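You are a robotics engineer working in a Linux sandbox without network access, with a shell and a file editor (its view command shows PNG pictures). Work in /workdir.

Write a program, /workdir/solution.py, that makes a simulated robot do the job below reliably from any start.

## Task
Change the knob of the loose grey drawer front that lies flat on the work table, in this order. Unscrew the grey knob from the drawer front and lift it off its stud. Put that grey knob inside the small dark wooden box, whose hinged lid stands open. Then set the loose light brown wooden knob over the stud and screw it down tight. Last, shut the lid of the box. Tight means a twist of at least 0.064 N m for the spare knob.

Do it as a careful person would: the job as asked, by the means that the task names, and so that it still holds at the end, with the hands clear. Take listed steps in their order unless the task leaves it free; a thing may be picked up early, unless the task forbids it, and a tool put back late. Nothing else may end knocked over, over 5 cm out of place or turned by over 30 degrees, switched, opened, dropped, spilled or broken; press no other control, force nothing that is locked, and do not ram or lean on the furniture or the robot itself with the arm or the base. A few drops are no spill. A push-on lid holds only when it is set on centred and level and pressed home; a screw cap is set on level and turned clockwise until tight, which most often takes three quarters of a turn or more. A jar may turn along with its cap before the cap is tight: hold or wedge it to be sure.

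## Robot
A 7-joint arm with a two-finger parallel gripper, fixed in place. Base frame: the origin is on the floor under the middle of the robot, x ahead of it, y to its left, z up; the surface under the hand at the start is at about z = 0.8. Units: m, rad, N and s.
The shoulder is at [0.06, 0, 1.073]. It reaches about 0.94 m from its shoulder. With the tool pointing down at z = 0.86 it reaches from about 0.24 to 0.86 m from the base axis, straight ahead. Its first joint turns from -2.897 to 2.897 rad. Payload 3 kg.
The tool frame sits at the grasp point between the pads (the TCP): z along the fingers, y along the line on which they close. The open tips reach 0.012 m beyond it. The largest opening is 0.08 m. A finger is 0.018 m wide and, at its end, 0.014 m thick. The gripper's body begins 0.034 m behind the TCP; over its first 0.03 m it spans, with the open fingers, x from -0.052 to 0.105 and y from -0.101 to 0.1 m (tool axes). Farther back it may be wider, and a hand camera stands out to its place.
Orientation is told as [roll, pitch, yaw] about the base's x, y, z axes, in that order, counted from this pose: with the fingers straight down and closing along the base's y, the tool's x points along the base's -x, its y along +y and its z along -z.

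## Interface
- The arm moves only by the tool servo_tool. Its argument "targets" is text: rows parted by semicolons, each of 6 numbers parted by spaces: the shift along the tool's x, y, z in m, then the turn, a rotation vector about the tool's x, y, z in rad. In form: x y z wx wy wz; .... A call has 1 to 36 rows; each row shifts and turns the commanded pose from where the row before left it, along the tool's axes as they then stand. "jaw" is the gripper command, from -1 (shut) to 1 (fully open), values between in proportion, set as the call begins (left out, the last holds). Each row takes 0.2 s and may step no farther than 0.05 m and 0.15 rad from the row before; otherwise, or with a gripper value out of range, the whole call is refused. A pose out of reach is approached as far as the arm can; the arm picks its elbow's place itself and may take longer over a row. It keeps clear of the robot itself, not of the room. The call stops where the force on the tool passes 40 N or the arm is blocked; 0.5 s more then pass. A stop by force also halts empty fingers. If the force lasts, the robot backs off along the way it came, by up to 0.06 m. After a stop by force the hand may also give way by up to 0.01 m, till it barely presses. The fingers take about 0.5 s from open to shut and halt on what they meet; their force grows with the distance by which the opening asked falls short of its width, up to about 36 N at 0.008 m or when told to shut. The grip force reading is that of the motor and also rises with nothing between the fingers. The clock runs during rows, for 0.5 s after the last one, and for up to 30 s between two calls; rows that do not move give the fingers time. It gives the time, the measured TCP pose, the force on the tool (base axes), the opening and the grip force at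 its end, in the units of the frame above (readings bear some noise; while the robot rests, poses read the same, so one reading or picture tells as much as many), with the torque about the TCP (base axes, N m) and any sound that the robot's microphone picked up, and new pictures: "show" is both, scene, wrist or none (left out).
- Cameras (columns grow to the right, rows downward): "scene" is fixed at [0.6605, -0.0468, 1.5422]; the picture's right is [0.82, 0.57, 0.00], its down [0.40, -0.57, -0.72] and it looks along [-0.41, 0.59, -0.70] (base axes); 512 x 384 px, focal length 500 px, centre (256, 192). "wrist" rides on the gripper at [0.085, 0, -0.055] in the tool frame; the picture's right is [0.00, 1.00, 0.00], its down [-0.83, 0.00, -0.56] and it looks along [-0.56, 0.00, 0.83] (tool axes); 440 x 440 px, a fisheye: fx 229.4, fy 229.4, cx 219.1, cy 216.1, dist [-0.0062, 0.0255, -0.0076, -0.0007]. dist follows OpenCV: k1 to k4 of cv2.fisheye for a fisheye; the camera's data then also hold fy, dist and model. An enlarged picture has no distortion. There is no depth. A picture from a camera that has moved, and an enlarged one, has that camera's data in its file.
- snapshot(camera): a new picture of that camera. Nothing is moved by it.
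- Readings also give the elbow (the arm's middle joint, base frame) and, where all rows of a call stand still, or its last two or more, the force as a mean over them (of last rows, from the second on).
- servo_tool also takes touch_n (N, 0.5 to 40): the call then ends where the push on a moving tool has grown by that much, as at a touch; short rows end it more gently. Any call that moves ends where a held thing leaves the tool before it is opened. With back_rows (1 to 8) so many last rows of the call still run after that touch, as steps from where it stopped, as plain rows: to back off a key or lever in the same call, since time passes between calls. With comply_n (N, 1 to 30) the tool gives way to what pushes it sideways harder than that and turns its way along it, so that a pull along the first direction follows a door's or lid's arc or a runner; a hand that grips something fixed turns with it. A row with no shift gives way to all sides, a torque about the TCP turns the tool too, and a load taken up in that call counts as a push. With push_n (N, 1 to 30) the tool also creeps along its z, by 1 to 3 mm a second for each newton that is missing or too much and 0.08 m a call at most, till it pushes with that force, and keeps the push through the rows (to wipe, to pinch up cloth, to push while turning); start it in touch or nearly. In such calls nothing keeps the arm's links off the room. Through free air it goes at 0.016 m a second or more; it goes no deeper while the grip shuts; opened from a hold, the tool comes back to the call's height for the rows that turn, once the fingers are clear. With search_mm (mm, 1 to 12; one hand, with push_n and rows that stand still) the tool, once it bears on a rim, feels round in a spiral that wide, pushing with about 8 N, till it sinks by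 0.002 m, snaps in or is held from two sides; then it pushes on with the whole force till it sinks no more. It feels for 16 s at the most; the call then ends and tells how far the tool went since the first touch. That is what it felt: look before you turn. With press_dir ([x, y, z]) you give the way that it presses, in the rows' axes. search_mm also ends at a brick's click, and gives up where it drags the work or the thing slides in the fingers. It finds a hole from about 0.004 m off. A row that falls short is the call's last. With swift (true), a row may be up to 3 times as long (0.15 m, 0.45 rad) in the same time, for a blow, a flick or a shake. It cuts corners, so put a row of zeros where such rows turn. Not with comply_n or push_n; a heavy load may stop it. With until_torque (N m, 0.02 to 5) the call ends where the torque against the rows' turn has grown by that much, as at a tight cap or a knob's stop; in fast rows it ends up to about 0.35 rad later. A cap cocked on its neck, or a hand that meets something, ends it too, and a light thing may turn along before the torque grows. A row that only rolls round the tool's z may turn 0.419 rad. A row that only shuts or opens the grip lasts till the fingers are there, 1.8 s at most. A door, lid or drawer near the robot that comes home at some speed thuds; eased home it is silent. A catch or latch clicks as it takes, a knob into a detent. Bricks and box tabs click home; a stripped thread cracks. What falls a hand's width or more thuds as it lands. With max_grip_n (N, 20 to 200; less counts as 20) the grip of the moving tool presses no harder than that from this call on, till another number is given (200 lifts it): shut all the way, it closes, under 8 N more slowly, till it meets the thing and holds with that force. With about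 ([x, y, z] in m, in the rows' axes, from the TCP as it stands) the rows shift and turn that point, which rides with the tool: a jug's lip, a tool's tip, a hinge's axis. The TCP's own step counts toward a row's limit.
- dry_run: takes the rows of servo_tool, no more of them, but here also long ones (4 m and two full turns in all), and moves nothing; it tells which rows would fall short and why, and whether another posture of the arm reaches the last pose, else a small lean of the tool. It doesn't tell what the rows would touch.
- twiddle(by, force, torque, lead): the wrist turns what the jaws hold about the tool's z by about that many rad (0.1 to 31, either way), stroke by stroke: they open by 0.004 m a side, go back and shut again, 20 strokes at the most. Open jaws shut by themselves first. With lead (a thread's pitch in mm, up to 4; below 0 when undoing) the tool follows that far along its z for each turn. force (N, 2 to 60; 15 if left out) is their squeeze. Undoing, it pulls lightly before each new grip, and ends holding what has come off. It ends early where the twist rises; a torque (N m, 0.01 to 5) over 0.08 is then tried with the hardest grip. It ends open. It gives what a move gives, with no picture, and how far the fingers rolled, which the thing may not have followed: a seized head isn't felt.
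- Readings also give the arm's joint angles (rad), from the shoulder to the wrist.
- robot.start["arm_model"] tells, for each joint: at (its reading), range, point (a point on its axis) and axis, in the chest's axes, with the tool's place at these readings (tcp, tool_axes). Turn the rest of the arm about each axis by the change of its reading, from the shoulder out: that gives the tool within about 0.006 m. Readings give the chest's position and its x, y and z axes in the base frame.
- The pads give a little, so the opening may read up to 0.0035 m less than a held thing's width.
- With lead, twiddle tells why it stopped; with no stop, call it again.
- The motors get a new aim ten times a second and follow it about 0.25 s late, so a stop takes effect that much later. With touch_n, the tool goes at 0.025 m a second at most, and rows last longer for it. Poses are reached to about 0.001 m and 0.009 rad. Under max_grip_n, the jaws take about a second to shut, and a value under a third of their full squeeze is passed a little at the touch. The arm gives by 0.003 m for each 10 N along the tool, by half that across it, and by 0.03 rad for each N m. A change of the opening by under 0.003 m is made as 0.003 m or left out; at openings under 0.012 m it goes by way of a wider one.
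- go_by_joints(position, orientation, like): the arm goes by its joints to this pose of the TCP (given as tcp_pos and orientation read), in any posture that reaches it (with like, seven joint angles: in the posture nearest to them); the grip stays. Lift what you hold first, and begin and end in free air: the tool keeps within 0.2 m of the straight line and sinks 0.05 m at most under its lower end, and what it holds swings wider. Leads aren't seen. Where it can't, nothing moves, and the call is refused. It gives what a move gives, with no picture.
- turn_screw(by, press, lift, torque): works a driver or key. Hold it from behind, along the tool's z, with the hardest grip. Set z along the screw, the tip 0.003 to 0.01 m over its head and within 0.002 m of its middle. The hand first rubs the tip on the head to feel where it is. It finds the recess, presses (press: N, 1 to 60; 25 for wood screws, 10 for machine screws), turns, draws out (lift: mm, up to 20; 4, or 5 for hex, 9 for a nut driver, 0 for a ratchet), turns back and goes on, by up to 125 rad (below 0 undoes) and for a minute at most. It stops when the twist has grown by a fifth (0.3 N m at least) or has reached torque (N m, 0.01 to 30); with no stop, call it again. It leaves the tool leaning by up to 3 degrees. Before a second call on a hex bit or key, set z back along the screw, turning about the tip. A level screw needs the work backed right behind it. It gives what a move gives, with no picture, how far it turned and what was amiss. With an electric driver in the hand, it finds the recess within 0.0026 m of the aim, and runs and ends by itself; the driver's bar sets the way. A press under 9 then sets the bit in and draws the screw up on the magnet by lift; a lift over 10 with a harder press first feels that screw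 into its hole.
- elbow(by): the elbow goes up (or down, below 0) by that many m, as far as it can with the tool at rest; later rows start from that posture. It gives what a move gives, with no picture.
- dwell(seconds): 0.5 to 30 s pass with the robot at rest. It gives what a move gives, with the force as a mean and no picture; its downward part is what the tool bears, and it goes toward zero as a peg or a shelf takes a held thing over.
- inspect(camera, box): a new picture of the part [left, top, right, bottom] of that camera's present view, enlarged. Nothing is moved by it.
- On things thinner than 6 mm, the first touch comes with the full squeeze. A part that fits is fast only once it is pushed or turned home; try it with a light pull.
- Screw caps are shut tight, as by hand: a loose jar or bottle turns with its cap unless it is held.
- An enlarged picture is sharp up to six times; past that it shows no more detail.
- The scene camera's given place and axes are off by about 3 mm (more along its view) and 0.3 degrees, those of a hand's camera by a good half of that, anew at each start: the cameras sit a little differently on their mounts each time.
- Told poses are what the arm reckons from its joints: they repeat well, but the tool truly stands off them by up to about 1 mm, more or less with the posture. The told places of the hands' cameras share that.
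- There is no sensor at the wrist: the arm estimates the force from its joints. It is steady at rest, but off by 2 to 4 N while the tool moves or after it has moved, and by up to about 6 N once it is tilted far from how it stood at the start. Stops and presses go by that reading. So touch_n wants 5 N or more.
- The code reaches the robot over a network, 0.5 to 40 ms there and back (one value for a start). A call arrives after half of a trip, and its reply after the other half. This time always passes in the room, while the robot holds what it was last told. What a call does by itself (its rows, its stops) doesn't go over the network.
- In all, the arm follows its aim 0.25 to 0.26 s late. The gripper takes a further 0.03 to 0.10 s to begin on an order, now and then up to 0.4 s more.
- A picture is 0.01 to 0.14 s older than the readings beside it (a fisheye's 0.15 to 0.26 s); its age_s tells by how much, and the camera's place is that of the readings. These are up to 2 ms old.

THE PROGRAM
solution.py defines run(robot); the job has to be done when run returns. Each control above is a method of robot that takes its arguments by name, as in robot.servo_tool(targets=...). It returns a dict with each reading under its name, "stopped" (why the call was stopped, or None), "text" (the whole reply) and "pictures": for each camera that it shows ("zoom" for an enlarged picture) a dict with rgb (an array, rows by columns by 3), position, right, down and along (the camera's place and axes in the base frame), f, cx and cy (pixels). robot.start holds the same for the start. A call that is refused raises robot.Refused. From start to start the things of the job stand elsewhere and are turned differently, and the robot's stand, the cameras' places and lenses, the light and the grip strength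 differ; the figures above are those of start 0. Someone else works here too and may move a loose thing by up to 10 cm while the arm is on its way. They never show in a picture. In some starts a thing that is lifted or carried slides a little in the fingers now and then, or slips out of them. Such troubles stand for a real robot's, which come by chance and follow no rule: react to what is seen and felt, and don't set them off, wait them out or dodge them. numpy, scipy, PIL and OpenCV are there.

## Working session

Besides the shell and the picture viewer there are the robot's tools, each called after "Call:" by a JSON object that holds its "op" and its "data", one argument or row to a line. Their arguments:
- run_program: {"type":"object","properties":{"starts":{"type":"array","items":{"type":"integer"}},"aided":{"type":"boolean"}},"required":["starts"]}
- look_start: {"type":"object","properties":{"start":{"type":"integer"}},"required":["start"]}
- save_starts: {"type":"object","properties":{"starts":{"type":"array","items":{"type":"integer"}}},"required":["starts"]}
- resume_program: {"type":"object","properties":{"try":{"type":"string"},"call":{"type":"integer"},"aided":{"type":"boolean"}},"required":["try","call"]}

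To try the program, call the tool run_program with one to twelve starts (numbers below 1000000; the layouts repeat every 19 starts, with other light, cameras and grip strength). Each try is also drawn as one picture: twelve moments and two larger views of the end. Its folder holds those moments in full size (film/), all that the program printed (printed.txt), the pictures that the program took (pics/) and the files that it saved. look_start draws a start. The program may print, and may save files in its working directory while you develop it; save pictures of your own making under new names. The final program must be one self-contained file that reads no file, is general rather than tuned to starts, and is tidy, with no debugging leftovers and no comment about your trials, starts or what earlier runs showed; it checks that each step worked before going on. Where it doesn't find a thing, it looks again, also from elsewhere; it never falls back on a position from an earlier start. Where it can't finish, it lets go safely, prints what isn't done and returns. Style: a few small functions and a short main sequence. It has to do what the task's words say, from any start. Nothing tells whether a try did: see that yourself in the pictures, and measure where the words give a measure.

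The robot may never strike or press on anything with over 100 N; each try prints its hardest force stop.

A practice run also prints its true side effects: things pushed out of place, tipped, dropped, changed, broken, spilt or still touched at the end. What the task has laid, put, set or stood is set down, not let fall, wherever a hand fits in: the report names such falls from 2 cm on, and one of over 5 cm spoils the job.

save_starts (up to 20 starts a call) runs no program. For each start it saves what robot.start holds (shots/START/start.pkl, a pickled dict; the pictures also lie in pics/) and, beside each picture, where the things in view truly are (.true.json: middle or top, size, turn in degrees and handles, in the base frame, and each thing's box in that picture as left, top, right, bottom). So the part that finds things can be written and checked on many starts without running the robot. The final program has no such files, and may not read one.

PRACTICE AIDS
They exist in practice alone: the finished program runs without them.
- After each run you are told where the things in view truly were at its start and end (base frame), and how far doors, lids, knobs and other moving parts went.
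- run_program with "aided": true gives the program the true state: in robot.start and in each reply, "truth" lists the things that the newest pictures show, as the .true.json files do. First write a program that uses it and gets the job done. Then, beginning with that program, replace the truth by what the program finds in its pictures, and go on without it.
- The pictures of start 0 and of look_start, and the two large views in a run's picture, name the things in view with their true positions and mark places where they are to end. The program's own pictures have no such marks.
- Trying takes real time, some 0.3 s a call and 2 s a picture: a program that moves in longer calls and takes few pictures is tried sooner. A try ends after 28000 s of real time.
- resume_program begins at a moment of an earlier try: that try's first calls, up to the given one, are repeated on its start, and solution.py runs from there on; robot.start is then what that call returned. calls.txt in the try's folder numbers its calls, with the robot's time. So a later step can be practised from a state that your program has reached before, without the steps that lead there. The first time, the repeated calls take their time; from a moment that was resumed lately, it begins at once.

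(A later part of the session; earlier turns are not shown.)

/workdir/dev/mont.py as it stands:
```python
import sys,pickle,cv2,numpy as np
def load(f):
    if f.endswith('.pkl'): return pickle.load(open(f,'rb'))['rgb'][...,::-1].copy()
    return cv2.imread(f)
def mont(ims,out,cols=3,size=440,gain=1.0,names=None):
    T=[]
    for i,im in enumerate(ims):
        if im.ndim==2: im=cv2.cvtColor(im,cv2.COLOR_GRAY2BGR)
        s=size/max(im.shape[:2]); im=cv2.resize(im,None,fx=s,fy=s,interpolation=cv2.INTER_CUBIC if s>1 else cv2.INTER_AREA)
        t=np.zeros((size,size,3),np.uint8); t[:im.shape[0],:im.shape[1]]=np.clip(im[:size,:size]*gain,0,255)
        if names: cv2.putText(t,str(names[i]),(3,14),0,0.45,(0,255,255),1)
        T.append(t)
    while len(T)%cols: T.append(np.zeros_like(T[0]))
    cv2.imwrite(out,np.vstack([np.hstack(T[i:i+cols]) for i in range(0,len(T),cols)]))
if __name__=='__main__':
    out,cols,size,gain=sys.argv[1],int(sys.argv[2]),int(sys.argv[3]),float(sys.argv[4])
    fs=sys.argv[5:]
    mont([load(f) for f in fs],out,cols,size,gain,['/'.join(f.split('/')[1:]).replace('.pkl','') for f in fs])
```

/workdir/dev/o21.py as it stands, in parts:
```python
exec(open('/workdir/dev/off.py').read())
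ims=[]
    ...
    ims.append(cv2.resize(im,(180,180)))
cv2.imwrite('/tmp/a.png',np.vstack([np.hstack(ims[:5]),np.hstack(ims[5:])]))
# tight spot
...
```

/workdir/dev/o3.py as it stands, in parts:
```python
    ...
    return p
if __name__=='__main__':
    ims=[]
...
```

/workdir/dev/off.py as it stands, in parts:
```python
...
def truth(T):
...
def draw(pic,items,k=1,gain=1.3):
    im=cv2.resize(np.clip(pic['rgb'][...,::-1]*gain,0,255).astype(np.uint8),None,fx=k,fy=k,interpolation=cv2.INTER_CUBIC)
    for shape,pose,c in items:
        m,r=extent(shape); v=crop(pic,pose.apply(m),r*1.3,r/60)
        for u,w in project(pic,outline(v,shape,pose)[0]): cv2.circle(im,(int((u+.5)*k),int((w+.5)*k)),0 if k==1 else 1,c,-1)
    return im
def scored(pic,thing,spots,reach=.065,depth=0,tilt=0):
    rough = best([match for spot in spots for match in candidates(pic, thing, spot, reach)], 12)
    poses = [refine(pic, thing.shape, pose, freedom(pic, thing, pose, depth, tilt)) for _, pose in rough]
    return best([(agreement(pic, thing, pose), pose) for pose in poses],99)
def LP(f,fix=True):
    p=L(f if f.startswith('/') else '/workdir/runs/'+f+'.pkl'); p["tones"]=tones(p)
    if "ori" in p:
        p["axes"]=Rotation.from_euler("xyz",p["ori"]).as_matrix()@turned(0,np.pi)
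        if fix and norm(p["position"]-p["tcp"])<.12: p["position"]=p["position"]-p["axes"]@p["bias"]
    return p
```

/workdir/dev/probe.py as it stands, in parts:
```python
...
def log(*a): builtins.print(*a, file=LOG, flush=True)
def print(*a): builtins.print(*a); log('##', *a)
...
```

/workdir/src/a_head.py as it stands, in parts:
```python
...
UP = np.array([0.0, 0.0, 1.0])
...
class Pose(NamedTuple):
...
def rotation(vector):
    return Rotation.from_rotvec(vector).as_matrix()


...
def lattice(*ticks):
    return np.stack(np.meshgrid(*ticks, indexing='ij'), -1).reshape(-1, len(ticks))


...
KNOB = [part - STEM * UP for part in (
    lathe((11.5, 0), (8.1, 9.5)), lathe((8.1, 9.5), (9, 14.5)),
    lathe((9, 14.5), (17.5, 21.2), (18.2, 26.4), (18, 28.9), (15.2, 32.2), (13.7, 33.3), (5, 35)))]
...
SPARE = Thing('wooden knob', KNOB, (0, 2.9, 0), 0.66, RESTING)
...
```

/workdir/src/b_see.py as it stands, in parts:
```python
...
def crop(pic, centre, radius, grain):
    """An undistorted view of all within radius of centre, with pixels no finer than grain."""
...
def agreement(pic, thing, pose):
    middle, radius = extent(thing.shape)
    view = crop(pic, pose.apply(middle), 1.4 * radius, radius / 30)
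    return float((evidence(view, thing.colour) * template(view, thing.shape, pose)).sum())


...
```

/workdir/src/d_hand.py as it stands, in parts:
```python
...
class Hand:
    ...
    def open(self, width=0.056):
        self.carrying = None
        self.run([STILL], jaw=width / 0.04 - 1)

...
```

```bash
cd /workdir; cat > dev/lg.sh <<'E'
#!/bin/bash
# compact log: dev/lg.sh run from-pattern to-pattern
sed -n "/${2:-=====}/,/${3:-ZZZ}/p" /workdir/runs/$1/log.txt | grep -v "plan.*risk 0.00" | grep -v "NONE 0.[01]" | grep -v "locate stud  OK" | grep -v "locate drawer front  OK 0.[789]" | awk '/^ *[0-9]+ t[0-9]+ n/ && !/stopped/ {next} / pic p/ {p=$3; next} {print (/locate/ ? p : "") $0}' | sed 's/; the commanded.*//; s/ true yaw [-0-9.]*//; s/  */ /g; s/ [0-9.]*s$//; s/\([0-9]\)\.[0-9]* *\(\]\| \)\(.*err\)/\1\2\3/; s/locate //' | cut -c1-${4:-150}
E
dev/lg.sh 017_start20 "===== stow" "force on the tool"
```

```text
===== stow bias [0. 0. 0.]
 MOVED wooden knob [0.251, 0.654, 0.845] 135.0 -> [0.251, 0.654, 0.885] -92.0 0 None
p12 box OK 0.71/0 at [545.95 494.01 800. ] yaw 34.3 tilt 0.0 err [ 6.95 -0.99 0. ] tilt 0
## stow: forced slip at [465.4 556.9 984.5]
 MOVED wooden knob [0.251, 0.654, 0.885] -92.0 -> [0.475, 0.577, 0.817] 103.0 180 None
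p13 box OK 0.69/0 at [539.34 495.9 800. ] yaw 34.6 tilt 0.0 err [0.34 0.9 0. ] tilt 0
p14 grey knob (2, 0, 0) NONE 0.21/0 at [531.92 543.74 834. ] yaw -1.1 tilt 0.0 err [ 56.92 -33.26 8.5 ] tilt 180
p15 grey knob (0, -5, 0) OK 0.62/0 at [475.67 577.53 809. ] yaw -172.8 tilt 180.0 err [0.67 0.53 0.5 ] tilt 180
 plan 2 risk 1.84 top 0.864 [ 0.48 0.58 0.82 2.2 -0.57 -0.41] [ 0.45 0.61 0.86 2.2 -0.57 -0.41]
 plan 16 risk 1.83 top 1.050 [ 0.47 0.56 1.05 2.19 -0. 0. ] [ 0.45 0.61 0.86 2.2 -0.57 -0.41]
p16 grey knob (0, -5, 0) OK 0.75/0 at [475.47 577.91 809.73] yaw -179.5 tilt 176.1 err [-0.01 1.22 1.21] tilt 180
 MOVED wooden knob [0.475, 0.577, 0.817] 103.0 -> [0.457, 0.603, 0.856] 103.0 180 None
p17 box OK 0.64/0 at [545.61 493.8 800. ] yaw 34.6 tilt 0.0 err [ 6.61 -1.2 0. ] tilt 0
 plan 25 risk 2.50 top 0.935 [ 0.46 0.6 0.86 2.19 -0.57 -0.4 ] [0.56 0.51 0.94 3.74 0. 0. ]
## stow: forced slip at [454.7 615.1 901.2]
 MOVED wooden knob [0.457, 0.603, 0.856] 103.0 -> [0.43, 0.619, 0.817] -167.0 180 None
p18 box OK 0.74/0 at [537.89 497.32 800. ] yaw 35.3 tilt 0.0 err [-1.11 2.32 0. ] tilt 0
p19 grey knob (2, 0, 0) NONE 0.23/0 at [532.22 543.23 834. ] yaw 0.3 tilt 0.0 err [102.22 -75.77 8.5 ] tilt 180
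p20 grey knob (0, -5, 0) OK 0.72/0 at [430.84 620.6 809. ] yaw -179.7 tilt 180.0 err [0.84 1.6 0.5 ] tilt 180
 plan 28 risk 0.02 top 1.050 [ 0.45 0.62 1.05 1.85 0. -0.01] [ 0.43 0.62 0.88 -0.52 -0.05 -0.09]
p21 grey knob (0, -5, 0) OK 0.63/0 at [430.98 620.6 809.44] yaw 179.3 tilt 179.1 err [0.85 1.64 0.94] tilt 180
 MOVED wooden knob [0.43, 0.619, 0.817] -167.0 -> [0.426, 0.622, 0.869] -166.0 176 None
p22 box OK 0.66/0 at [545.17 493.56 800. ] yaw 35.3 tilt 0.0 err [ 6.17 -1.44 0. ] tilt 0
## stow: forced slip at [484.5 574.7 985.1]
 MOVED wooden knob [0.426, 0.622, 0.869] -166.0 -> [0.455, 0.655, 0.815] -1.0 68 None
p23 box OK 0.76/0 at [538.63 497.66 800. ] yaw 35.2 tilt 0.0 err [-0.37 2.66 0. ] tilt 0
p24 grey knob (2, 0, 0) NONE 0.23/0 at [532.15 543.64 834. ] yaw 0.1 tilt 0.0 err [ 77.15 -111.36 10.5 ] tilt 68
p25 grey knob (0, -5, 0) OK 0.75/0 at [451.42 663.47 818. ] yaw 114.7 tilt 68.8 err [-0.26 1.28 -0.08] tilt 68
 plan 2 risk 0.03 top 0.879 [ 0.45 0.66 0.82 -1.01 -0. -0. ] [ 0.45 0.66 0.88 -1.01 -0. -0. ]
 plan 32 risk 0.01 top 1.050 [0.48 0.57 1.05 1.69 0. 0. ] [ 0.45 0.66 0.88 -1.01 -0. -0. ]
p26 grey knob (0, -5, 0) NONE 0.43/0 at [451.92 661.23 816.53] yaw 101.0 tilt 68.1 err [ 0.09 -0.99 -1.65] tilt 68
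 plan 21 risk 0.01 top 1.049 [ 0.45 0.66 0.88 -1.01 -0. -0. ] [ 0.62 0.55 1.05 0.94 0.08 -0.06]
p27 grey knob (0, -5, 0) NONE 0.42/0 at [634.41 650.65 826. ] yaw 4.5 tilt 0.0 err [179.41 -4.35 2.5 ] tilt 68
p27 grey knob (0, 0, 0) NONE
p28 grey knob (0, -5, 0) OK 0.73/0 at [453.7 662.9 818. ] yaw 113.9 tilt 68.8 err [ 1.9 0.65 -0.08] tilt 68
p28 grey knob (0, 0, 0) NONE
p29 grey knob (0, -5, 0) OK 0.69/0 at [452.52 663.82 818. ] yaw 114.2 tilt 68.8 err [ 0.76 1.6 -0.08] tilt 68
p30 grey knob (0, -5, 0) OK 0.72/0 at [451.56 663.73 818. ] yaw 114.5 tilt 68.8 err [-0.17 1.52 -0.08] tilt 68
p31 grey knob (0, -5, 0) NONE 0.35/0 at [599.55 511.78 818. ] yaw -81.6 tilt 68.8 err [ 143.4 -135.39 -0.08] tilt 68
p32 grey knob (0, -5, 0) NONE 0.41/0 at [630.96 641.21 818. ] yaw -47.9 tilt 88.8 err [170.27 -7.48 2.82] tilt 68
p32 grey knob (0, 0, 0) NONE
p33 grey knob (0, -5, 0) OK 0.63/0 at [452.13 662.39 818. ] yaw 114.0 tilt 68.8 err [ 0.36 0.16 -0.08] tilt 68
p34 grey knob (0, -5, 0) OK 0.62/0 at [482.22 721.18 826. ] yaw -10.5 tilt 0.0 err [27.22 66.18 2.5 ] tilt 68
 plan 2 risk 0.13 top 0.882 [ 0.48 0.72 0.83 0.49 0.19 -0.35] [ 0.46 0.71 0.88 0.49 0.19 -0.35]
p35 grey knob (0, -5, 0) NONE 0.33/0 at [494.53 765.71 820.53] yaw -57.4 tilt 85.9 err [ 35.07 117.93 4.93] tilt 68
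 plan 2 risk 0.17 top 0.865 [ 0.66 0.07 0.82 -0.64 0.42 0.56] [ 0.69 0.04 0.86 -0.64 0.42 0.56]
 plan 30 risk 10.81 top 0.925 [ 0.46 0.71 0.88 0.49 0.19 -0.35] [ 0.69 0.04 0.86 -0.64 0.42 0.56]
 plan 63 risk 3.86 top 1.250 [ 0.69 0.04 0.86 -0.64 0.41 0.56] [0.43 0.5 1.25 4.08 0. 0. ]
p37 grey knob (0, -5, 0) OK 0.70/0 at [451.54 663.06 818. ] yaw 113.0 tilt 88.8 err [-0.14 0.24 2.82] tilt 68
 plan 2 risk 12.49 top 0.880 [0.63 0.65 0.83 1.6 0.5 0.02] [0.63 0.62 0.88 1.6 0.5 0.02]
p38 grey knob (0, -5, 0) OK 0.61/0 at [450.75 663.58 818. ] yaw 115.8 tilt 68.8 err [-0.8 1.45 -0.08] tilt 68
p38 grey knob (0, 0, 0) NONE 0.20/0 at [242.24 749.43 845. ] yaw -65.2 tilt 68.8 err [-216.08 101.62 26.92] tilt 68
p39 grey knob (0, -5, 0) OK 0.56/0 at [629.45 653.8 818. ] yaw -160.9 tilt 68.8 err [181.93 1.39 -0.08] tilt 68
p40 grey knob (0, -5, 0) OK 0.57/0 at [629.03 654.32 818. ] yaw -149.8 tilt 68.8 err [180.88 3.3 -0.08] tilt 68
p41 grey knob (0, -5, 0) OK 0.63/0 at [464.42 656.27 818. ] yaw -11.8 tilt 68.8 err [ 1.66 2.89 -0.08] tilt 68
 plan 2 risk 1.15 top 0.865 [0.35 0.82 0.82 4.89 0.69 0.12] [0.35 0.78 0.86 4.89 0.69 0.12]
 plan 22 risk 0.11 top 1.250 [ 0.72 0.39 1.25 3.67 0.2 -0.35] [0.35 0.78 0.86 4.89 0.69 0.12]
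p42 grey knob (0, -5, 0) NONE 0.43/0 at [325.93 841.92 802.73] yaw 179.1 tilt 171.8 err [-128.36 185.93 -3.85] tilt 68
p42 grey knob (0, 0, 0) NONE
 plan 16 risk 0.11 top 1.250 [0.35 0.78 0.87 4.89 0.7 0.13] [ 0.52 0.62 1.25 4.08 0.32 -0.24]
p43 grey knob (0, -5, 0) OK 0.54/0 at [453.26 663.64 818. ] yaw 114.5 tilt 68.8 err [ 1.55 1.43 -0.08] tilt 68
## stow: the grey knob is not to be seen
p44 box OK 0.75/0 at [541.83 493.22 800. ] yaw 31.8 tilt 0.0 err [-0.17 1.22 0. ] tilt 0
p45 grey knob (2, 0, 0) NONE 0.22/0 at [535.73 543.18 834. ] yaw 0.5 tilt 0.0 err [ 80.73 -111.82 10.5 ] tilt 68
p46 grey knob (0, -5, 0) OK 0.75/0 at [451.79 663.46 818. ] yaw 114.5 tilt 68.8 err [ 0.08 1.25 -0.08] tilt 68
 plan 2 risk 0.01 top 0.879 [ 0.45 0.66 0.82 -1.01 -0. -0. ] [ 0.45 0.66 0.88 -1.01 -0. -0. ]
 plan 31 risk 0.01 top 1.050 [ 0.48 0.57 1.05 1.59 -0. -0. ] [ 0.45 0.66 0.88 -1.01 -0. -0. ]
p47 grey knob (0, -5, 0) NONE 0.42/0 at [452.81 662.27 817.91] yaw 122.7 tilt 67.8 err [ 1.06 0.1 -0.3 ] tilt 68
 plan 24 risk 0.02 top 1.049 [ 0.45 0.66 0.88 -1.02 -0. -0. ] [ 0.63 0.55 1.05 1.24 0.09 -0.03]
p48 grey knob (0, -5, 0) NONE 0.49/0 at [461.42 655.12 818. ] yaw -39.9 tilt 68.8 err [ 0.34 5.2 -0.08] tilt 68
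p48 grey knob (0, 0, 0) NONE
p49 grey knob (0, -5, 0) OK 0.71/0 at [452.64 663.33 818. ] yaw 114.1 tilt 68.8 err [ 0.88 1.1 -0.08] tilt 68
p49 grey knob (0, 0, 0) NONE
p50 grey knob (0, -5, 0) OK 0.68/0 at [451.65 663.63 818. ] yaw 114.6 tilt 68.8 err [-0.05 1.43 -0.08] tilt 68
p51 grey knob (0, -5, 0) OK 0.72/0 at [451.54 663.76 818. ] yaw 113.8 tilt 68.8 err [-0.26 1.51 -0.08] tilt 68
p52 grey knob (0, -5, 0) NONE 0.36/0 at [568.81 520.28 818. ] yaw 34.1 tilt 68.8 err [ 107.25 -139.16 -0.08] tilt 68
p53 grey knob (0, -5, 0) NONE 0.28/0 at [484.97 518.93 818. ] yaw -154.1 tilt 88.8 err [ 37.62 -132.36 2.82] tilt 68
p53 grey knob (0, 0, 0) NONE
p54 grey knob (0, -5, 0) OK 0.61/0 at [452.32 661.25 818. ] yaw 116.1 tilt 68.8 err [ 0.8 -0.87 -0.08] tilt 68
p55 grey knob (0, -5, 0) OK 0.57/0 at [652.11 78.71 818. ] yaw 141.8 tilt 68.8 err [ 203.33 -581.2 -0.08] tilt 68
 plan 2 risk 0.27 top 0.865 [ 0.65 0.08 0.82 -0.72 0.46 0.53] [ 0.68 0.05 0.86 -0.72 0.46 0.53]
 plan 40 risk 3.88 top 1.051 [ 0.56 0.45 1.05 1.48 -0. -0. ] [ 0.68 0.05 0.86 -0.72 0.46 0.53]
 plan 2 risk 0.13 top 0.868 [ 0.48 0.72 0.82 3.39 0.15 -0.58] [ 0.45 0.71 0.87 3.39 0.15 -0.58]
 plan 46 risk 7.51 top 0.955 [ 0.68 0.05 0.86 -0.72 0.46 0.53] [ 0.45 0.71 0.87 3.39 0.15 -0.58]
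 MOVED wooden knob [0.455, 0.655, 0.815] -1.0 -> [0.441, 0.682, 0.815] 53.0 68 None
 MOVED keepsake box [0.542, 0.492, 0.837] 122.0 -> [0.484, 0.641, 0.862] 73.0 52 None
 MOVED keepsake box lid [0.486, 0.457, 0.925] None -> [0.38, 0.673, 0.864] None None 100.0
p57 grey knob (0, -5, 0) NONE 0.48/0 at [452.51 708.43 815.72] yaw 57.0 tilt 62.0 err [ 7.14 20.32 -3.26] tilt 68
 plan 15 risk 0.01 top 1.250 [ 0.45 0.71 0.87 3.39 0.15 -0.58] [0.43 0.5 1.25 4.08 0. 0. ]
p58 grey knob (0, -5, 0) OK 0.61/0 at [629.49 650.77 826. ] yaw -10.4 tilt 0.0 err [188.49 -31.23 2.5 ] tilt 68
 plan 2 risk 12.58 top 0.880 [0.63 0.65 0.83 1.6 0.5 0.02] [0.63 0.62 0.88 1.6 0.5 0.02]
p58 grey knob (0, 0, 0) OK 0.24/0 at [304.65 693.37 845. ] yaw -119.0 tilt 68.8 err [-132.52 18.3 26.92] tilt 68
 plan 2 risk 0.06 top 0.906 [ 0.3 0.69 0.85 1.08 0. -0. ] [ 0.3 0.69 0.91 1.08 0. -0. ]
p60 grey knob (0, -5, 0) OK 0.72/0 at [333.35 831.37 818. ] yaw -57.2 tilt 68.8 err [-111.94 156.03 -0.08] tilt 68
 plan 2 risk 1.65 top 0.865 [ 0.33 0.83 0.82 4.7 0.7 -0.01] [ 0.33 0.79 0.86 4.7 0.7 -0.01]
 plan 34 risk 0.55 top 1.250 [ 0.59 0.32 1.25 3.68 -0. 0. ] [ 0.33 0.79 0.86 4.7 0.7 -0.01]
 MOVED keepsake box [0.484, 0.641, 0.862] 73.0 -> [0.479, 0.636, 0.872] 63.0 66 None
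 MOVED keepsake box lid [0.379, 0.672, 0.864] None -> [0.385, 0.687, 0.848] None None 100.0
p61 grey knob (0, -5, 0) NONE 0.33/0 at [324.85 840.9 804. ] yaw -172.7 tilt 171.9 err [-121.62 162.97 -2.58] tilt 68
p61 grey knob (0, 0, 0) NONE 0.22/0 at [293.37 722.78 845. ] yaw -26.0 tilt 88.8 err [-161.27 47.5 29.82] tilt 68
 plan 23 risk 0.56 top 1.250 [ 0.33 0.79 0.87 4.7 0.7 -0. ] [0.21 0.6 1.25 4.48 0. 0. ]
 MOVED keepsake box [0.479, 0.636, 0.872] 63.0 -> [0.486, 0.636, 0.862] 70.0 56 None
 MOVED keepsake box lid [0.385, 0.687, 0.848] None -> [0.383, 0.673, 0.857] None None 100.0
p62 grey knob (0, -5, 0) OK 0.60/0 at [630.11 652.65 818. ] yaw -159.1 tilt 68.8 err [190.51 -23.52 -0.08] tilt 68
 plan 2 risk 7.26 top 0.865 [ 0.5 0.79 0.82 4.22 0.62 -0.33] [ 0.48 0.76 0.86 4.22 0.62 -0.33]
 plan 25 risk 2.14 top 1.250 [ 0.2 0.6 1.25 4.48 -0. -0. ] [ 0.48 0.76 0.86 4.22 0.62 -0.33]
382 t849 n26 [0.4641, 0.7336, 0.9161] [0.037, 0.719, -2.04] F [-2.3, -1.1, 1.7] T 0.15 w 0.0554 q7 -2.386 stopped in row 25: the force on the tool pas
```

View /workdir/runs/017_start20/film.png

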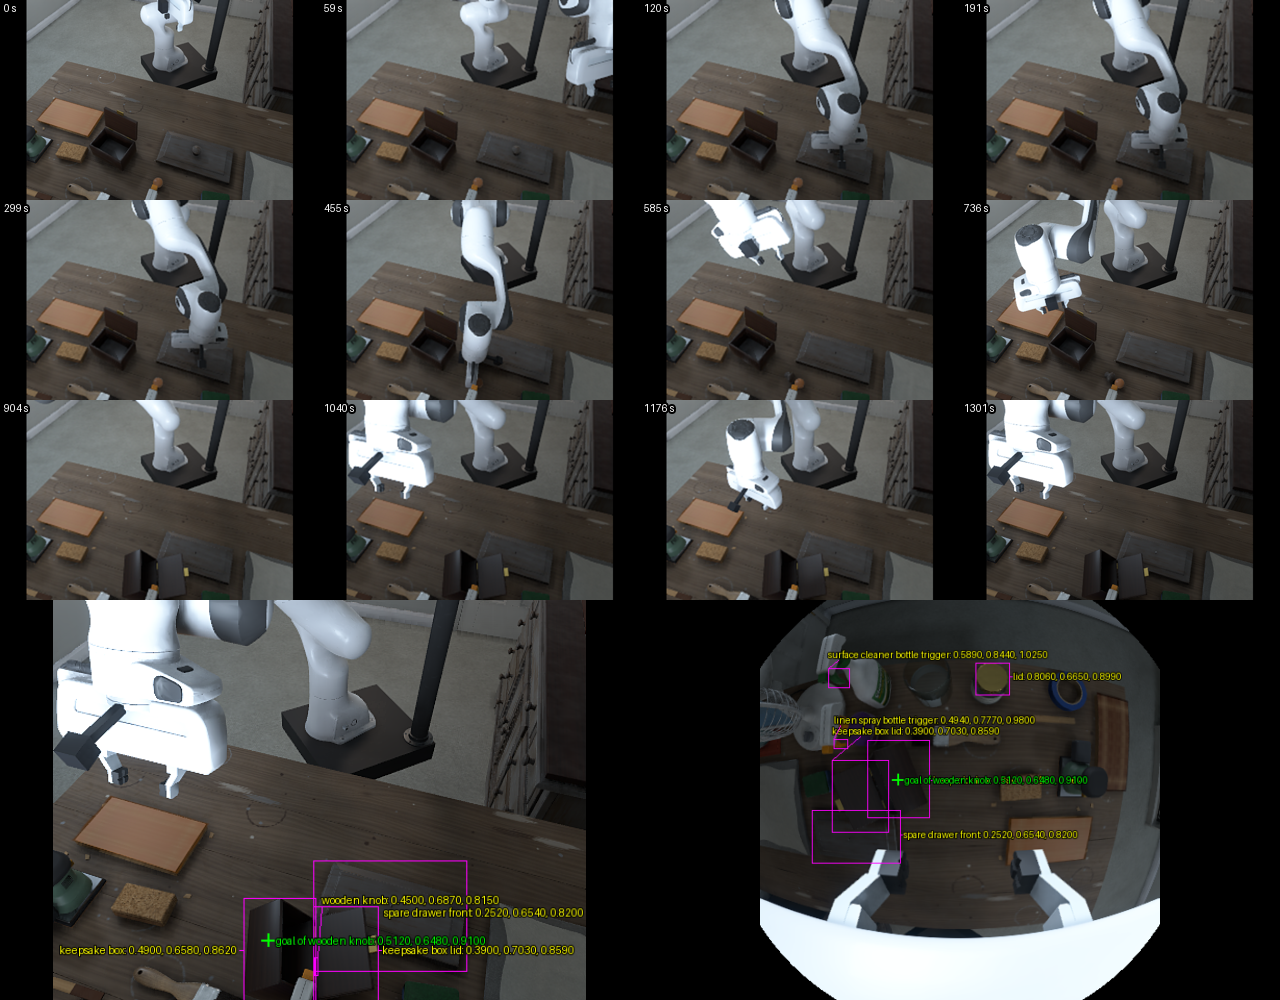

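```bash
cd /workdir; dev/lg.sh 017_start22 "===== stow" "===== shut" 135 | grep -v "MOVED\|box OK\|(2, 0, 0)\|NONE$\|plan.*risk 0.[0-4]" | sed 's/ at \[[^]]*\] yaw [-0-9.]*//; s/grey knob //; s/wooden knob /sp /' | head -70; cat > dev/o22.py <<'E'
exec(open('/workdir/dev/off.py').read())
def tile(f,key='old',r=.05,size=220,fit=None):
    p=LP(f); o=truth(p['truth']); c=o[key].place-.008*UP
    v=crop(dict(p,tones=p['rgb'].astype(np.float32)),c,r,2*r/size)
    im=np.nan_to_num(v['tones'])[...,::-1]; im=np.clip(im*110/max(np.median(im),30),0,255).astype(np.uint8)
    im=cv2.resize(im,(size,size),interpolation=cv2.INTER_CUBIC); cv2.putText(im,f[-8:],(2,12),0,.4,(0,255,255)); return im
if __name__=='__main__' and len(sys.argv)>1:
    ims=[tile(f.rstrip('s'),'spare' if f.endswith('s') else 'old') for f in sys.argv[1:]]
    n=min(5,len(ims)); ims+=[ims[0]*0]*(-len(ims)%n)
    cv2.imwrite('/tmp/a.png',np.vstack([np.hstack(ims[i:i+n]) for i in range(0,len(ims),n)]))
E
python3 dev/o22.py 017_start20/p{16,21,25,26,47}
```

```text
===== stow bias [0. 0. 0.]
## stow: forced slip at [252.2 502.9 912.1]
p15 (0, -5, 0) OK 0.64/0 tilt 68.8 err [-3.3 -1. -0.08] tilt 68
p16 (0, -5, 0) OK 0.53/0 tilt 68.6 err [-0.11 -3.46 1.13] tilt 68
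## stow: forced slip at [346.7 413.7 922.5]
p20 (0, -5, 0) NONE 0.30/0 tilt 88.8 err [ 201.01 -118.12 2.82] tilt 68
p21 (0, -5, 0) NONE 0.33/0 tilt 68.8 err [206.39 69.3 -0.08] tilt 68
p22 (0, -5, 0) NONE 0.28/0 tilt 0.0 err [277.8 326.23 2.5 ] tilt 68
p23 (0, -5, 0) NONE 0.29/0 tilt 88.8 err [144.09 150.39 2.82] tilt 68
p24 (0, -5, 0) OK 0.64/0 tilt 68.8 err [-3.62 -0.52 -0.08] tilt 68
p25 (0, -5, 0) OK 0.64/0 tilt 78.9 err [-2.31 0.47 2.04] tilt 68
## stow: forced slip at [251.4 417.9 908.9]
p29 (0, -5, 0) NONE 0.44/0 tilt 88.8 err [ 0.02 -1.17 2.82] tilt 68
p30 (0, -5, 0) NONE 0.31/0 tilt 88.8 err [ 43.95 -10.83 2.82] tilt 68
p31 (0, -5, 0) NONE 0.47/0 tilt 88.8 err [-1.49 0.89 2.82] tilt 68
p32 (0, -5, 0) NONE 0.43/0 tilt 88.8 err [1.15 1.01 2.82] tilt 68
p33 (0, -5, 0) NONE 0.35/0 tilt 88.8 err [-222.21 -183.77 2.82] tilt 68
p34 (0, -5, 0) NONE 0.32/0 tilt 68.8 err [-5.22 0.93 -0.08] tilt 68
p35 (0, -5, 0) NONE 0.37/0 tilt 88.8 err [-1.78 0.07 2.82] tilt 68
p36 (0, -5, 0) NONE 0.44/0 tilt 68.8 err [-1.34 2.5 -0.08] tilt 68
p37 (0, -5, 0) NONE 0.44/0 tilt 68.8 err [ 52.06 -12.06 -0.08] tilt 68
p38 (0, -5, 0) NONE 0.48/0 tilt 0.0 err [306.06 199.54 2.5 ] tilt 68
p39 (0, -5, 0) NONE 0.48/0 tilt 180.0 err [305.71 200.68 2.5 ] tilt 68
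p39 (0, 0, 0) NONE 0.22/0 tilt 68.8 err [-103.08 314.08 26.92] tilt 68
p40 (0, -5, 0) OK 0.55/0 tilt 68.8 err [182.74 332.39 -0.08] tilt 68
 plan 2 risk 5.64 top 0.865 [ 0.5 0.78 0.82 4.21 0.61 -0.34] [ 0.48 0.75 0.86 4.21 0.61 -0.34]
 plan 28 risk 4.14 top 1.250 [ 0.08 0.62 1.25 4.68 0. -0.01] [ 0.48 0.75 0.86 4.21 0.61 -0.34]
316 t598 n29 [0.4628, 0.7197, 0.9108] [-0.005, 0.696, -2.068] F [-1.2, 2.0, -0.9] T -0.17 w 0.0564 q7 -2.4 stopped in row 28: the arm w
## stow: stopped in row 28: the arm was blocked
p43 (0, -5, 0) NONE 0.46/0 tilt 88.8 err [-3.53 -1.6 2.82] tilt 68
p44 (0, -5, 0) NONE 0.42/0 tilt 68.8 err [-1.75 -0.14 -0.08] tilt 68
p45 (0, -5, 0) NONE 0.45/0 tilt 88.8 err [-1.29 0.47 2.82] tilt 68
p46 (0, -5, 0) NONE 0.32/0 tilt 88.8 err [-30.27 73.37 2.82] tilt 68
p47 (0, -5, 0) NONE 0.25/0 tilt 68.8 err [-412.69 9.99 -0.08] tilt 68
p48 (0, -5, 0) NONE 0.30/0 tilt 68.8 err [-2.61 -0.77 -0.08] tilt 68
p49 (0, -5, 0) NONE 0.36/0 tilt 68.8 err [-4.5 1.22 -0.08] tilt 68
p50 (0, -5, 0) NONE 0.44/0 tilt 68.8 err [ 0.07 0.18 -0.08] tilt 68
p51 (0, -5, 0) NONE 0.42/0 tilt 68.8 err [320.49 212.41 -0.08] tilt 68
p51 (0, 0, 0) NONE 0.20/0 tilt 68.8 err [ 59.99 140.48 26.92] tilt 68
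p52 (0, -5, 0) NONE 0.47/0 tilt 68.8 err [ 503.26 -173.67 -0.08] tilt 68
p53 (0, -5, 0) OK 0.51/0 tilt 68.8 err [-2.45 -6.55 -0.08] tilt 68
 plan 2 risk 2.40 top 0.865 [ 0.33 0.44 0.82 2.47 -0.43 -0.55] [ 0.3 0.47 0.86 2.47 -0.43 -0.55]
p54 (0, -5, 0) NONE 0.46/0 tilt 96.3 err [-2.64 -1.51 -1.22] tilt 68
p55 (0, -5, 0) OK 0.54/0 tilt 68.8 err [181.32 331.98 -0.08] tilt 68
 plan 2 risk 4.96 top 0.865 [ 0.5 0.78 0.82 4.21 0.61 -0.34] [ 0.48 0.75 0.86 4.21 0.61 -0.34]
 plan 28 risk 3.52 top 1.250 [0.08 0.62 1.25 4.68 0.01 0. ] [ 0.48 0.75 0.86 4.21 0.61 -0.34]
358 t732 n29 [0.4632, 0.719, 0.91] [0.0, 0.696, -2.067] F [-0.5, 1.7, -1.6] T 0.18 w 0.0564 q7 -2.412 stopped in row 28: the arm was bl
## stow: stopped in row 28: the arm was blocked
p58 (0, -5, 0) NONE 0.43/0 tilt 68.8 err [-4.56 -1.83 -0.08] tilt 68
p59 (0, -5, 0) NONE 0.34/0 tilt 88.8 err [-2.37 -0.18 2.82] tilt 68
p60 (0, -5, 0) NONE 0.46/0 tilt 68.8 err [-3.14 -0.66 -0.08] tilt 68
p61 (0, -5, 0) NONE 0.38/0 tilt 68.8 err [-270.46 295.9 -0.08] tilt 68
p62 (0, -5, 0) NONE 0.26/0 tilt 88.8 err [-361.27 -45.29 2.82] tilt 68
p63 (0, -5, 0) NONE 0.34/0 tilt 68.8 err [-5.38 -1.3 -0.08] tilt 68
p64 (0, -5, 0) NONE 0.40/0 tilt 68.8 err [-3.86 1.98 -0.08] tilt 68
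p65 (0, -5, 0) NONE 0.48/0 tilt 68.8 err [-0.49 3.75 -0.08] tilt 68
p66 (0, -5, 0) NONE 0.43/0 tilt 68.8 err [309.31 209.12 -0.08] tilt 68
p66 (0, 0, 0) NONE 0.20/0 tilt 68.8 err [ 60.98 140.35 26.92] tilt 68
p67 (0, -5, 0) NONE 0.46/0 tilt 0.0 err [305.74 199.75 2.5 ] tilt 68
p68 (0, -5, 0) NONE 0.49/0 tilt 68.8 err [179.1 331.99 -0.08] tilt 68
p68 (0, 0, 0) NONE 0.20/0 tilt 68.8 err [-104.3 319.37 26.92] tilt 68
p69 (0, -5, 0) OK 0.54/0 tilt 68.8 err [182.01 331.53 -0.08] tilt 68
 plan 2 risk 4.82 top 0.865 [ 0.5 0.78 0.82 4.21 0.61 -0.34] [ 0.48 0.75 0.86 4.21 0.61 -0.34]
 plan 28 risk 3.69 top 1.250 [ 0.08 0.62 1.25 4.69 -0. -0. ] [ 0.48 0.75 0.86 4.21 0.61 -0.34]
398 t856 n29 [0.4646, 0.7196, 0.9114] [0.0, 0.707, -2.072] F [-0.8, 2.3, -0.7] T 0.06 w 0.0564 q7 -2.402 stopped in row 28: the arm was
## stow: stopped in row 28: the arm was blocked
p72 (0, -5, 0) NONE 0.44/0 tilt 68.8 err [-2.23 -1.71 -0.08] tilt 68
p73 (0, -5, 0) NONE 0.48/0 tilt 88.8 err [-1.98 -0.21 2.82] tilt 68
p74 (0, -5, 0) NONE 0.48/0 tilt 88.8 err [-1.55 0.41 2.82] tilt 68
p74 (0, 0, 0) NONE 0.20/0 tilt 0.0 err [ 46.39 140.01 29.5 ] tilt 68
```

View /tmp/a.png

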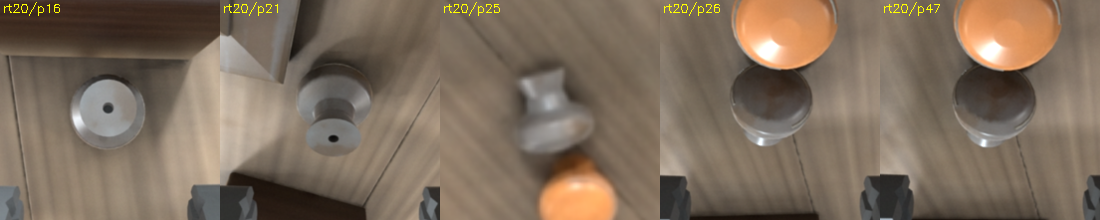

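```bash
cd /workdir; dev/lg.sh 017_start22 "===== screw" "===== shut" 150 | grep -v "MOVED\|box OK\|NONE$\|plan.*risk 0.[0-4]" | sed 's/wooden knob /sp /; s/ yaw [-0-9.]*//' | head -50; sed -n '/taken anew/,/missed the stud/p' runs/017_start22/log.txt | grep -A22 "locate stud" | tail -42 | grep -v "plan\|pic p\|MOVED" | sed 's/; the comm.*//; s/  */ /g; s/q7 [-0-9.]*//' | cut -c1-135 | head -34
```

```text
===== screw_on bias [-0.5 1.84 -4.16]
p107 sp OK 0.88/0 at [438. 692.02 826. ] tilt 0.0 err [-0. -0.98 0.5 ] tilt 0
p108 sp OK 0.92/0 at [438.01 693.54 823.73] tilt 1.8 err [-0.18 0.34 -1.76] tilt 0
529 t1162 n7 [0.4378, 0.6939, 0.874] [0.0, 0.003, 1.62] F [-0.3, 2.1, -0.8] T 0.03 w 0.0 q7 -0.817 stopped in row 7: the held thing left the tool
## screw_on: stopped in row 7: the held thing left the tool
 plan 30 risk 4.27 top 1.040 [ 0.44 0.69 1.02 1.62 -0. 0. ] [0.25 0.65 1.04 4.34 0. 0. ]
p111 sp OK 0.78/0 at [409.12 680.17 818. ] tilt 68.8 err [-0.4 -0.22 -0.08] tilt 68
p112 sp OK 0.91/0 at [409.29 679.84 819.15] tilt 68.1 err [-0.4 -0.2 0.98] tilt 68
547 t1205 n7 [0.3951, 0.6751, 0.8678] [-0.002, 0.302, -2.834] F [-0.9, 2.7, -1.6] T 0.16 w 0.0 q7 -2.56 stopped in row 7: the held thing left the tool
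## screw_on: stopped in row 7: the held thing left the tool
p115 sp OK 0.83/0 at [388.37 683.06 818. ] tilt 68.8 err [-0.71 -1.71 -0.08] tilt 67
p116 sp OK 0.94/0 at [388.56 683.54 818.06] tilt 64.7 err [-0.76 -1.27 -0.57] tilt 67
568 t1250 n14 {'touch_n': 7} [0.2985, 0.6045, 0.8546] [-0.005, -0.7, 0.949] F [-0.5, 2.5, -0.2] T 0.19 w 0.0348 q7 -1.115 stopped in row 14: the force
## screw_on: the sp has to be taken anew
p119 sp NONE 0.66/0 at [290.16 608.64 826. ] tilt 0.0 err [ -5.84 7.64 -27.5 ] tilt 0
p119 sp OK 0.90/0 at [296.03 599.73 853. ] tilt 0.0 err [ 0.03 -1.27 -0.5 ] tilt 0
p120 sp OK 0.94/0 at [296.04 600.76 851.9 ] tilt 0.9 err [-0.09 -0.27 -1.6 ] tilt 0
p121 sp OK 0.89/0 at [295.92 599.66 903.76] tilt 0.5 err [-0.12 -1.4 0.26] tilt 0
p123 sp OK 0.93/0 at [244.49 654.26 887.43] tilt 0.8 err [-3.41 -0.68 -3.07] tilt 0
596 t1300 n5 {'touch_n': 7} [0.2528, 0.6555, 0.8655] [0.0, -0.022, 3.136] F [0.3, 1.1, 0.9] T -0.07 w 0.0348 q7 -2.251 stopped in row 5: the force on 
## screw_on: the thread did not catch
p124 drawer front NONE 0.63/0 at [249.3 652.28 800. ] tilt 0.0 err [-0.7 -1.72 0. ] tilt 0
p125 drawer front NONE 0.56/0 at [250.21 656.49 800. ] tilt 0.0 err [0.21 2.49 0. ] tilt 0
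p127 sp OK 0.86/0 at [ 231.69 594.22 1249.08] tilt 3.0 err [-0.49 -1.18 -0.41] tilt 4
p129 sp OK 0.94/0 at [244.89 650.52 885.98] tilt 1.3 err [-4.98 -1.62 -5.52] tilt 1
## screw_on: the sp missed the stud
p130 drawer front NONE 0.59/0 at [249.41 653.46 800. ] tilt 0.0 err [-0.59 -0.54 0. ] tilt 0
p131 drawer front NONE 0.55/0 at [251.22 656.63 800. ] tilt 0.0 err [1.22 2.63 0. ] tilt 0
p133 sp OK 0.85/0 at [ 231.09 593.69 1250.52] tilt 2.0 err [-0.14 -1.49 -0.98] tilt 3
p135 sp OK 0.92/0 at [247.45 651.25 887.55] tilt 1.4 err [-2.72 -0.87 -2.94] tilt 2
p136 sp OK 0.95/0 at [247.94 646.26 863.36] tilt 0.0 err [-1.06 -1.74 -2.14] tilt 0
655 t1418 n16 {'until_torque': 0.2} [0.2477, 0.6472, 0.8605] [0.0, 0.0, 1.796] F [0.1, 1.4, -0.5] T 0.0 w 0.0346 q7 -1.021 stopped in row 10: the torq
691 t1476 n16 {'until_torque': 0.2} [0.2479, 0.6476, 0.8588] [0.0, -0.002, -2.492] F [0.9, 1.1, -0.7] T -0.07 w 0.0348 q7 -2.906 stopped in row 3: the
703 t1490 n16 {'until_torque': 0.2} [0.2476, 0.6475, 0.8581] [-0.002, 0.0, 2.792] F [0.4, 1.9, -0.9] T 0.29 w 0.0351 q7 -1.979 stopped in row 6: the t
721 t1516 n16 {'until_torque': 0.2} [0.248, 0.6477, 0.8579] [0.002, 0.004, -2.646] F [0.3, 1.1, -0.7] T -0.06 w 0.0348 q7 -2.766 stopped in row 3: the
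739 t1540 n16 {'until_torque': 0.2} [0.2479, 0.6477, 0.8571] [0.005, 0.002, -2.517] F [0.1, 2.8, -0.8] T 0.11 w 0.0351 q7 -2.883 stopped in row 4: the
793 t1634 n16 {'until_torque': 0.2} [0.2478, 0.648, 0.856] [0.007, 0.003, -2.712] F [0.7, 2.2, -1.4] T 0.21 w 0.0351 q7 -2.697 stopped in row 4: the t
817 t1670 n16 {'until_torque': 0.2} [0.2479, 0.6481, 0.854] [-0.003, 0.0, 0.178] F [0.4, 0.8, -0.9] T 0.21 w 0.0346 q7 0.538 stopped in row 16: the to
841 t1707 n16 {'until_torque': 0.2} [0.2487, 0.6476, 0.852] [0.003, 0.002, 2.828] F [-0.4, 2.7, -1.4] T 0.18 w 0.0348 q7 -2.011 stopped in row 7: the 
p137 sp OK 0.99/0 at [247.84 646.49 852.67] tilt 0.0 err [-1.16 -1.51 -0.83] tilt 0
===== shut_lid bias [-0.5 1.84 -4.16]
 locate wooden knob OK 0.94/0.00 at [296.04 600.76 851.9 ] yaw -6.4 tilt 0.9 err [-0.09 -0.27 -1.6 ] true yaw -60.0 tilt 0 0.2s
585 t1283 n4 [0.2961, 0.6011, 0.8934] [-0.001, 0.004, 1.847] F [-0.7, 0.5, -1.2] T 0.18 w 0.0559  
586 t1286 n13 {'touch_n': 7} [0.2962, 0.6011, 0.8529] [-0.003, -0.003, 1.842] F [-0.6, 1.0, 0.4] T 0.03 w 0.0559  
587 t1288 n1 {'jaw': -1, 'max_grip_n': 30} [0.2962, 0.601, 0.8524] [-0.003, -0.003, 1.842] F [-0.69, 0.66, 0.22] M T -0.02 w 0.0348  
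588 t1290 n7 [0.2962, 0.6011, 0.9025] [0.002, 0.0, 1.841] F [0.6, 1.5, -0.4] T 0.1 w 0.0348  
 locate wooden knob OK 0.89/0.00 at [295.92 599.66 903.76] yaw -3.7 tilt 0.5 err [-0.12 -1.4 0.26] true yaw -60.0 tilt 0 0.2s
--
 locate stud OK 0.87/0.00 at [249.54 654.8 839. ] yaw 0.0 tilt 0.0 err [-0.46 -1.2 0. ] true yaw 135.0 tilt 0 0.1s
 locate wooden knob OK 0.93/0.00 at [244.49 654.26 887.43] yaw 68.2 tilt 0.8 err [-3.41 -0.68 -3.07] true yaw 15.0 tilt 0 0.2s
594 t1297 n5 [0.2534, 0.6561, 0.8714] [0.007, -0.016, 3.138] F [0.9, 2.2, -1.0] T -0.06 w 0.0348  
595 t1298 n3 [0.2532, 0.6558, 0.8703] [-0.006, -0.017, 3.138] F [0.0, 2.2, -1.5] T -0.06 w 0.0348  
596 t1300 n5 {'touch_n': 7} [0.2528, 0.6555, 0.8655] [0.0, -0.022, 3.136] F [0.3, 1.1, 0.9] T -0.07 w 0.0348  stopped in row 5: the for
597 t1304 n20 [0.2492, 0.652, 0.8655] [0.0, -0.023, 1.141] F [1.4, 2.1, 3.5] T 0.03 w 0.0348  
598 t1306 n5 [0.2494, 0.651, 0.8707] [0.0, -0.021, 1.142] F [0.34, 1.72, -1.04] M T -0.01 w 0.0348  
599 t1307 n5 [0.2495, 0.6512, 0.8782] [0.0, -0.021, 1.142] F [-0.31, 1.56, -1.49] M T -0.02 w 0.0348  
600 t1309 n5 [0.2495, 0.6511, 0.8861] [0.0, -0.021, 1.142] F [0.58, 1.11, -1.25] M T -0.11 w 0.0348  
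601 t1310 n5 [0.2494, 0.6512, 0.8935] [0.0, -0.021, 1.142] F [-0.62, 1.88, -1.57] M T -0.2 w 0.0348  
## screw_on: the thread did not catch
602 t1312 n4 [0.2494, 0.6513, 0.9205] [0.0, -0.021, 1.142] F [-0.4, 2.1, -1.3] T 0.06 w 0.0348  
 locate drawer front NONE 0.63/0.35 at [249.3 652.28 800. ] yaw 134.9 tilt 0.0 err [-0.7 -1.72 0. ] true yaw 135.0 tilt 0 1.1s
 locate drawer front NONE 0.56/0.00 at [250.21 656.49 800. ] yaw 136.3 tilt 0.0 err [0.21 2.49 0. ] true yaw 135.0 tilt 0 4.9s
605 t1324 n29 [0.2329, 0.5957, 1.2495] [-0.003, 0.002, -1.857] F [0.4, 1.6, -0.6] T -0.1 w 0.0348  
606 t1325 n3 [0.2328, 0.5959, 1.2493] [0.005, -0.001, -1.85] F [-0.3, 1.7, -0.9] T -0.15 w 0.0348  
--
 locate stud OK 0.73/0.00 at [249.17 652.28 839. ] yaw 0.0 tilt 0.0 err [-0.83 -1.72 0. ] true yaw 135.0 tilt 0 0.1s
 locate wooden knob OK 0.94/0.00 at [244.89 650.52 885.98] yaw 66.2 tilt 1.3 err [-4.98 -1.62 -5.52] true yaw 16.0 tilt 1 0.2s
613 t1337 n5 [0.2553, 0.6532, 0.8741] [-0.007, 0.032, 3.135] F [-0.1, 2.4, -0.3] T 0.09 w 0.0348  
614 t1338 n3 [0.2549, 0.6536, 0.8742] [-0.002, 0.038, 3.136] F [-0.1, 2.9, -0.9] T 0.11 w 0.0348  
615 t1340 n5 {'touch_n': 7} [0.2544, 0.6537, 0.8644] [0.005, 0.032, -3.138] F [-0.1, 1.4, -0.1] T 0.11 w 0.0348  
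## screw_on: the wooden knob missed the stud
```

```bash
cd /workdir; cat > dev/o23.py <<'E'
exec(open('/workdir/dev/off.py').read())
ims=[]
for f in ['017_start22/p121','017_start22/p123','017_start22/p129','017_start22/p135']:
    p=LP(f); o=truth(p['truth']); g=o['spare']
    th=SPARE._replace(stances=[Pose(np.zeros(3),rotation(t)) for t in lattice([-.15,0,.15],[-.15,0,.15],[0])])
    r=scored(p,th,[g.place],.016,.013,.13); print(f,[(round(s,2),tuple(((q.place-g.place)*1000).round(1).tolist())) for s,q in r],round(agreement(p,SPARE,g),2))
    ims.append(cv2.resize(draw(p,[(KNOB,r[0][1],(0,255,0))],1,1.5)[40:400,40:400],(300,300)))
cv2.imwrite('/tmp/a.png',np.hstack(ims))
E
python3 dev/o23.py
```

```text
017_start22/p121 [(0.89, (-0.1, -1.3, 0.2)), (0.89, (-0.1, -1.3, 0.2)), (0.88, (-0.0, -1.3, 0.2))] 0.84
017_start22/p123 [(0.94, (-3.6, -0.7, -3.3)), (0.93, (-3.5, -0.8, -3.1)), (0.84, (-0.6, -0.6, -0.4))] 0.81
017_start22/p129 [(0.86, (-0.9, -1.4, -1.0)), (0.85, (-0.8, -1.4, -1.0)), (0.78, (2.5, -1.2, -1.2))] 0.69
017_start22/p135 [(0.93, (-4.9, -0.8, -5.3)), (0.84, (-0.2, -0.6, -0.5)), (0.82, (-0.2, -0.6, -0.5))] 0.76
```

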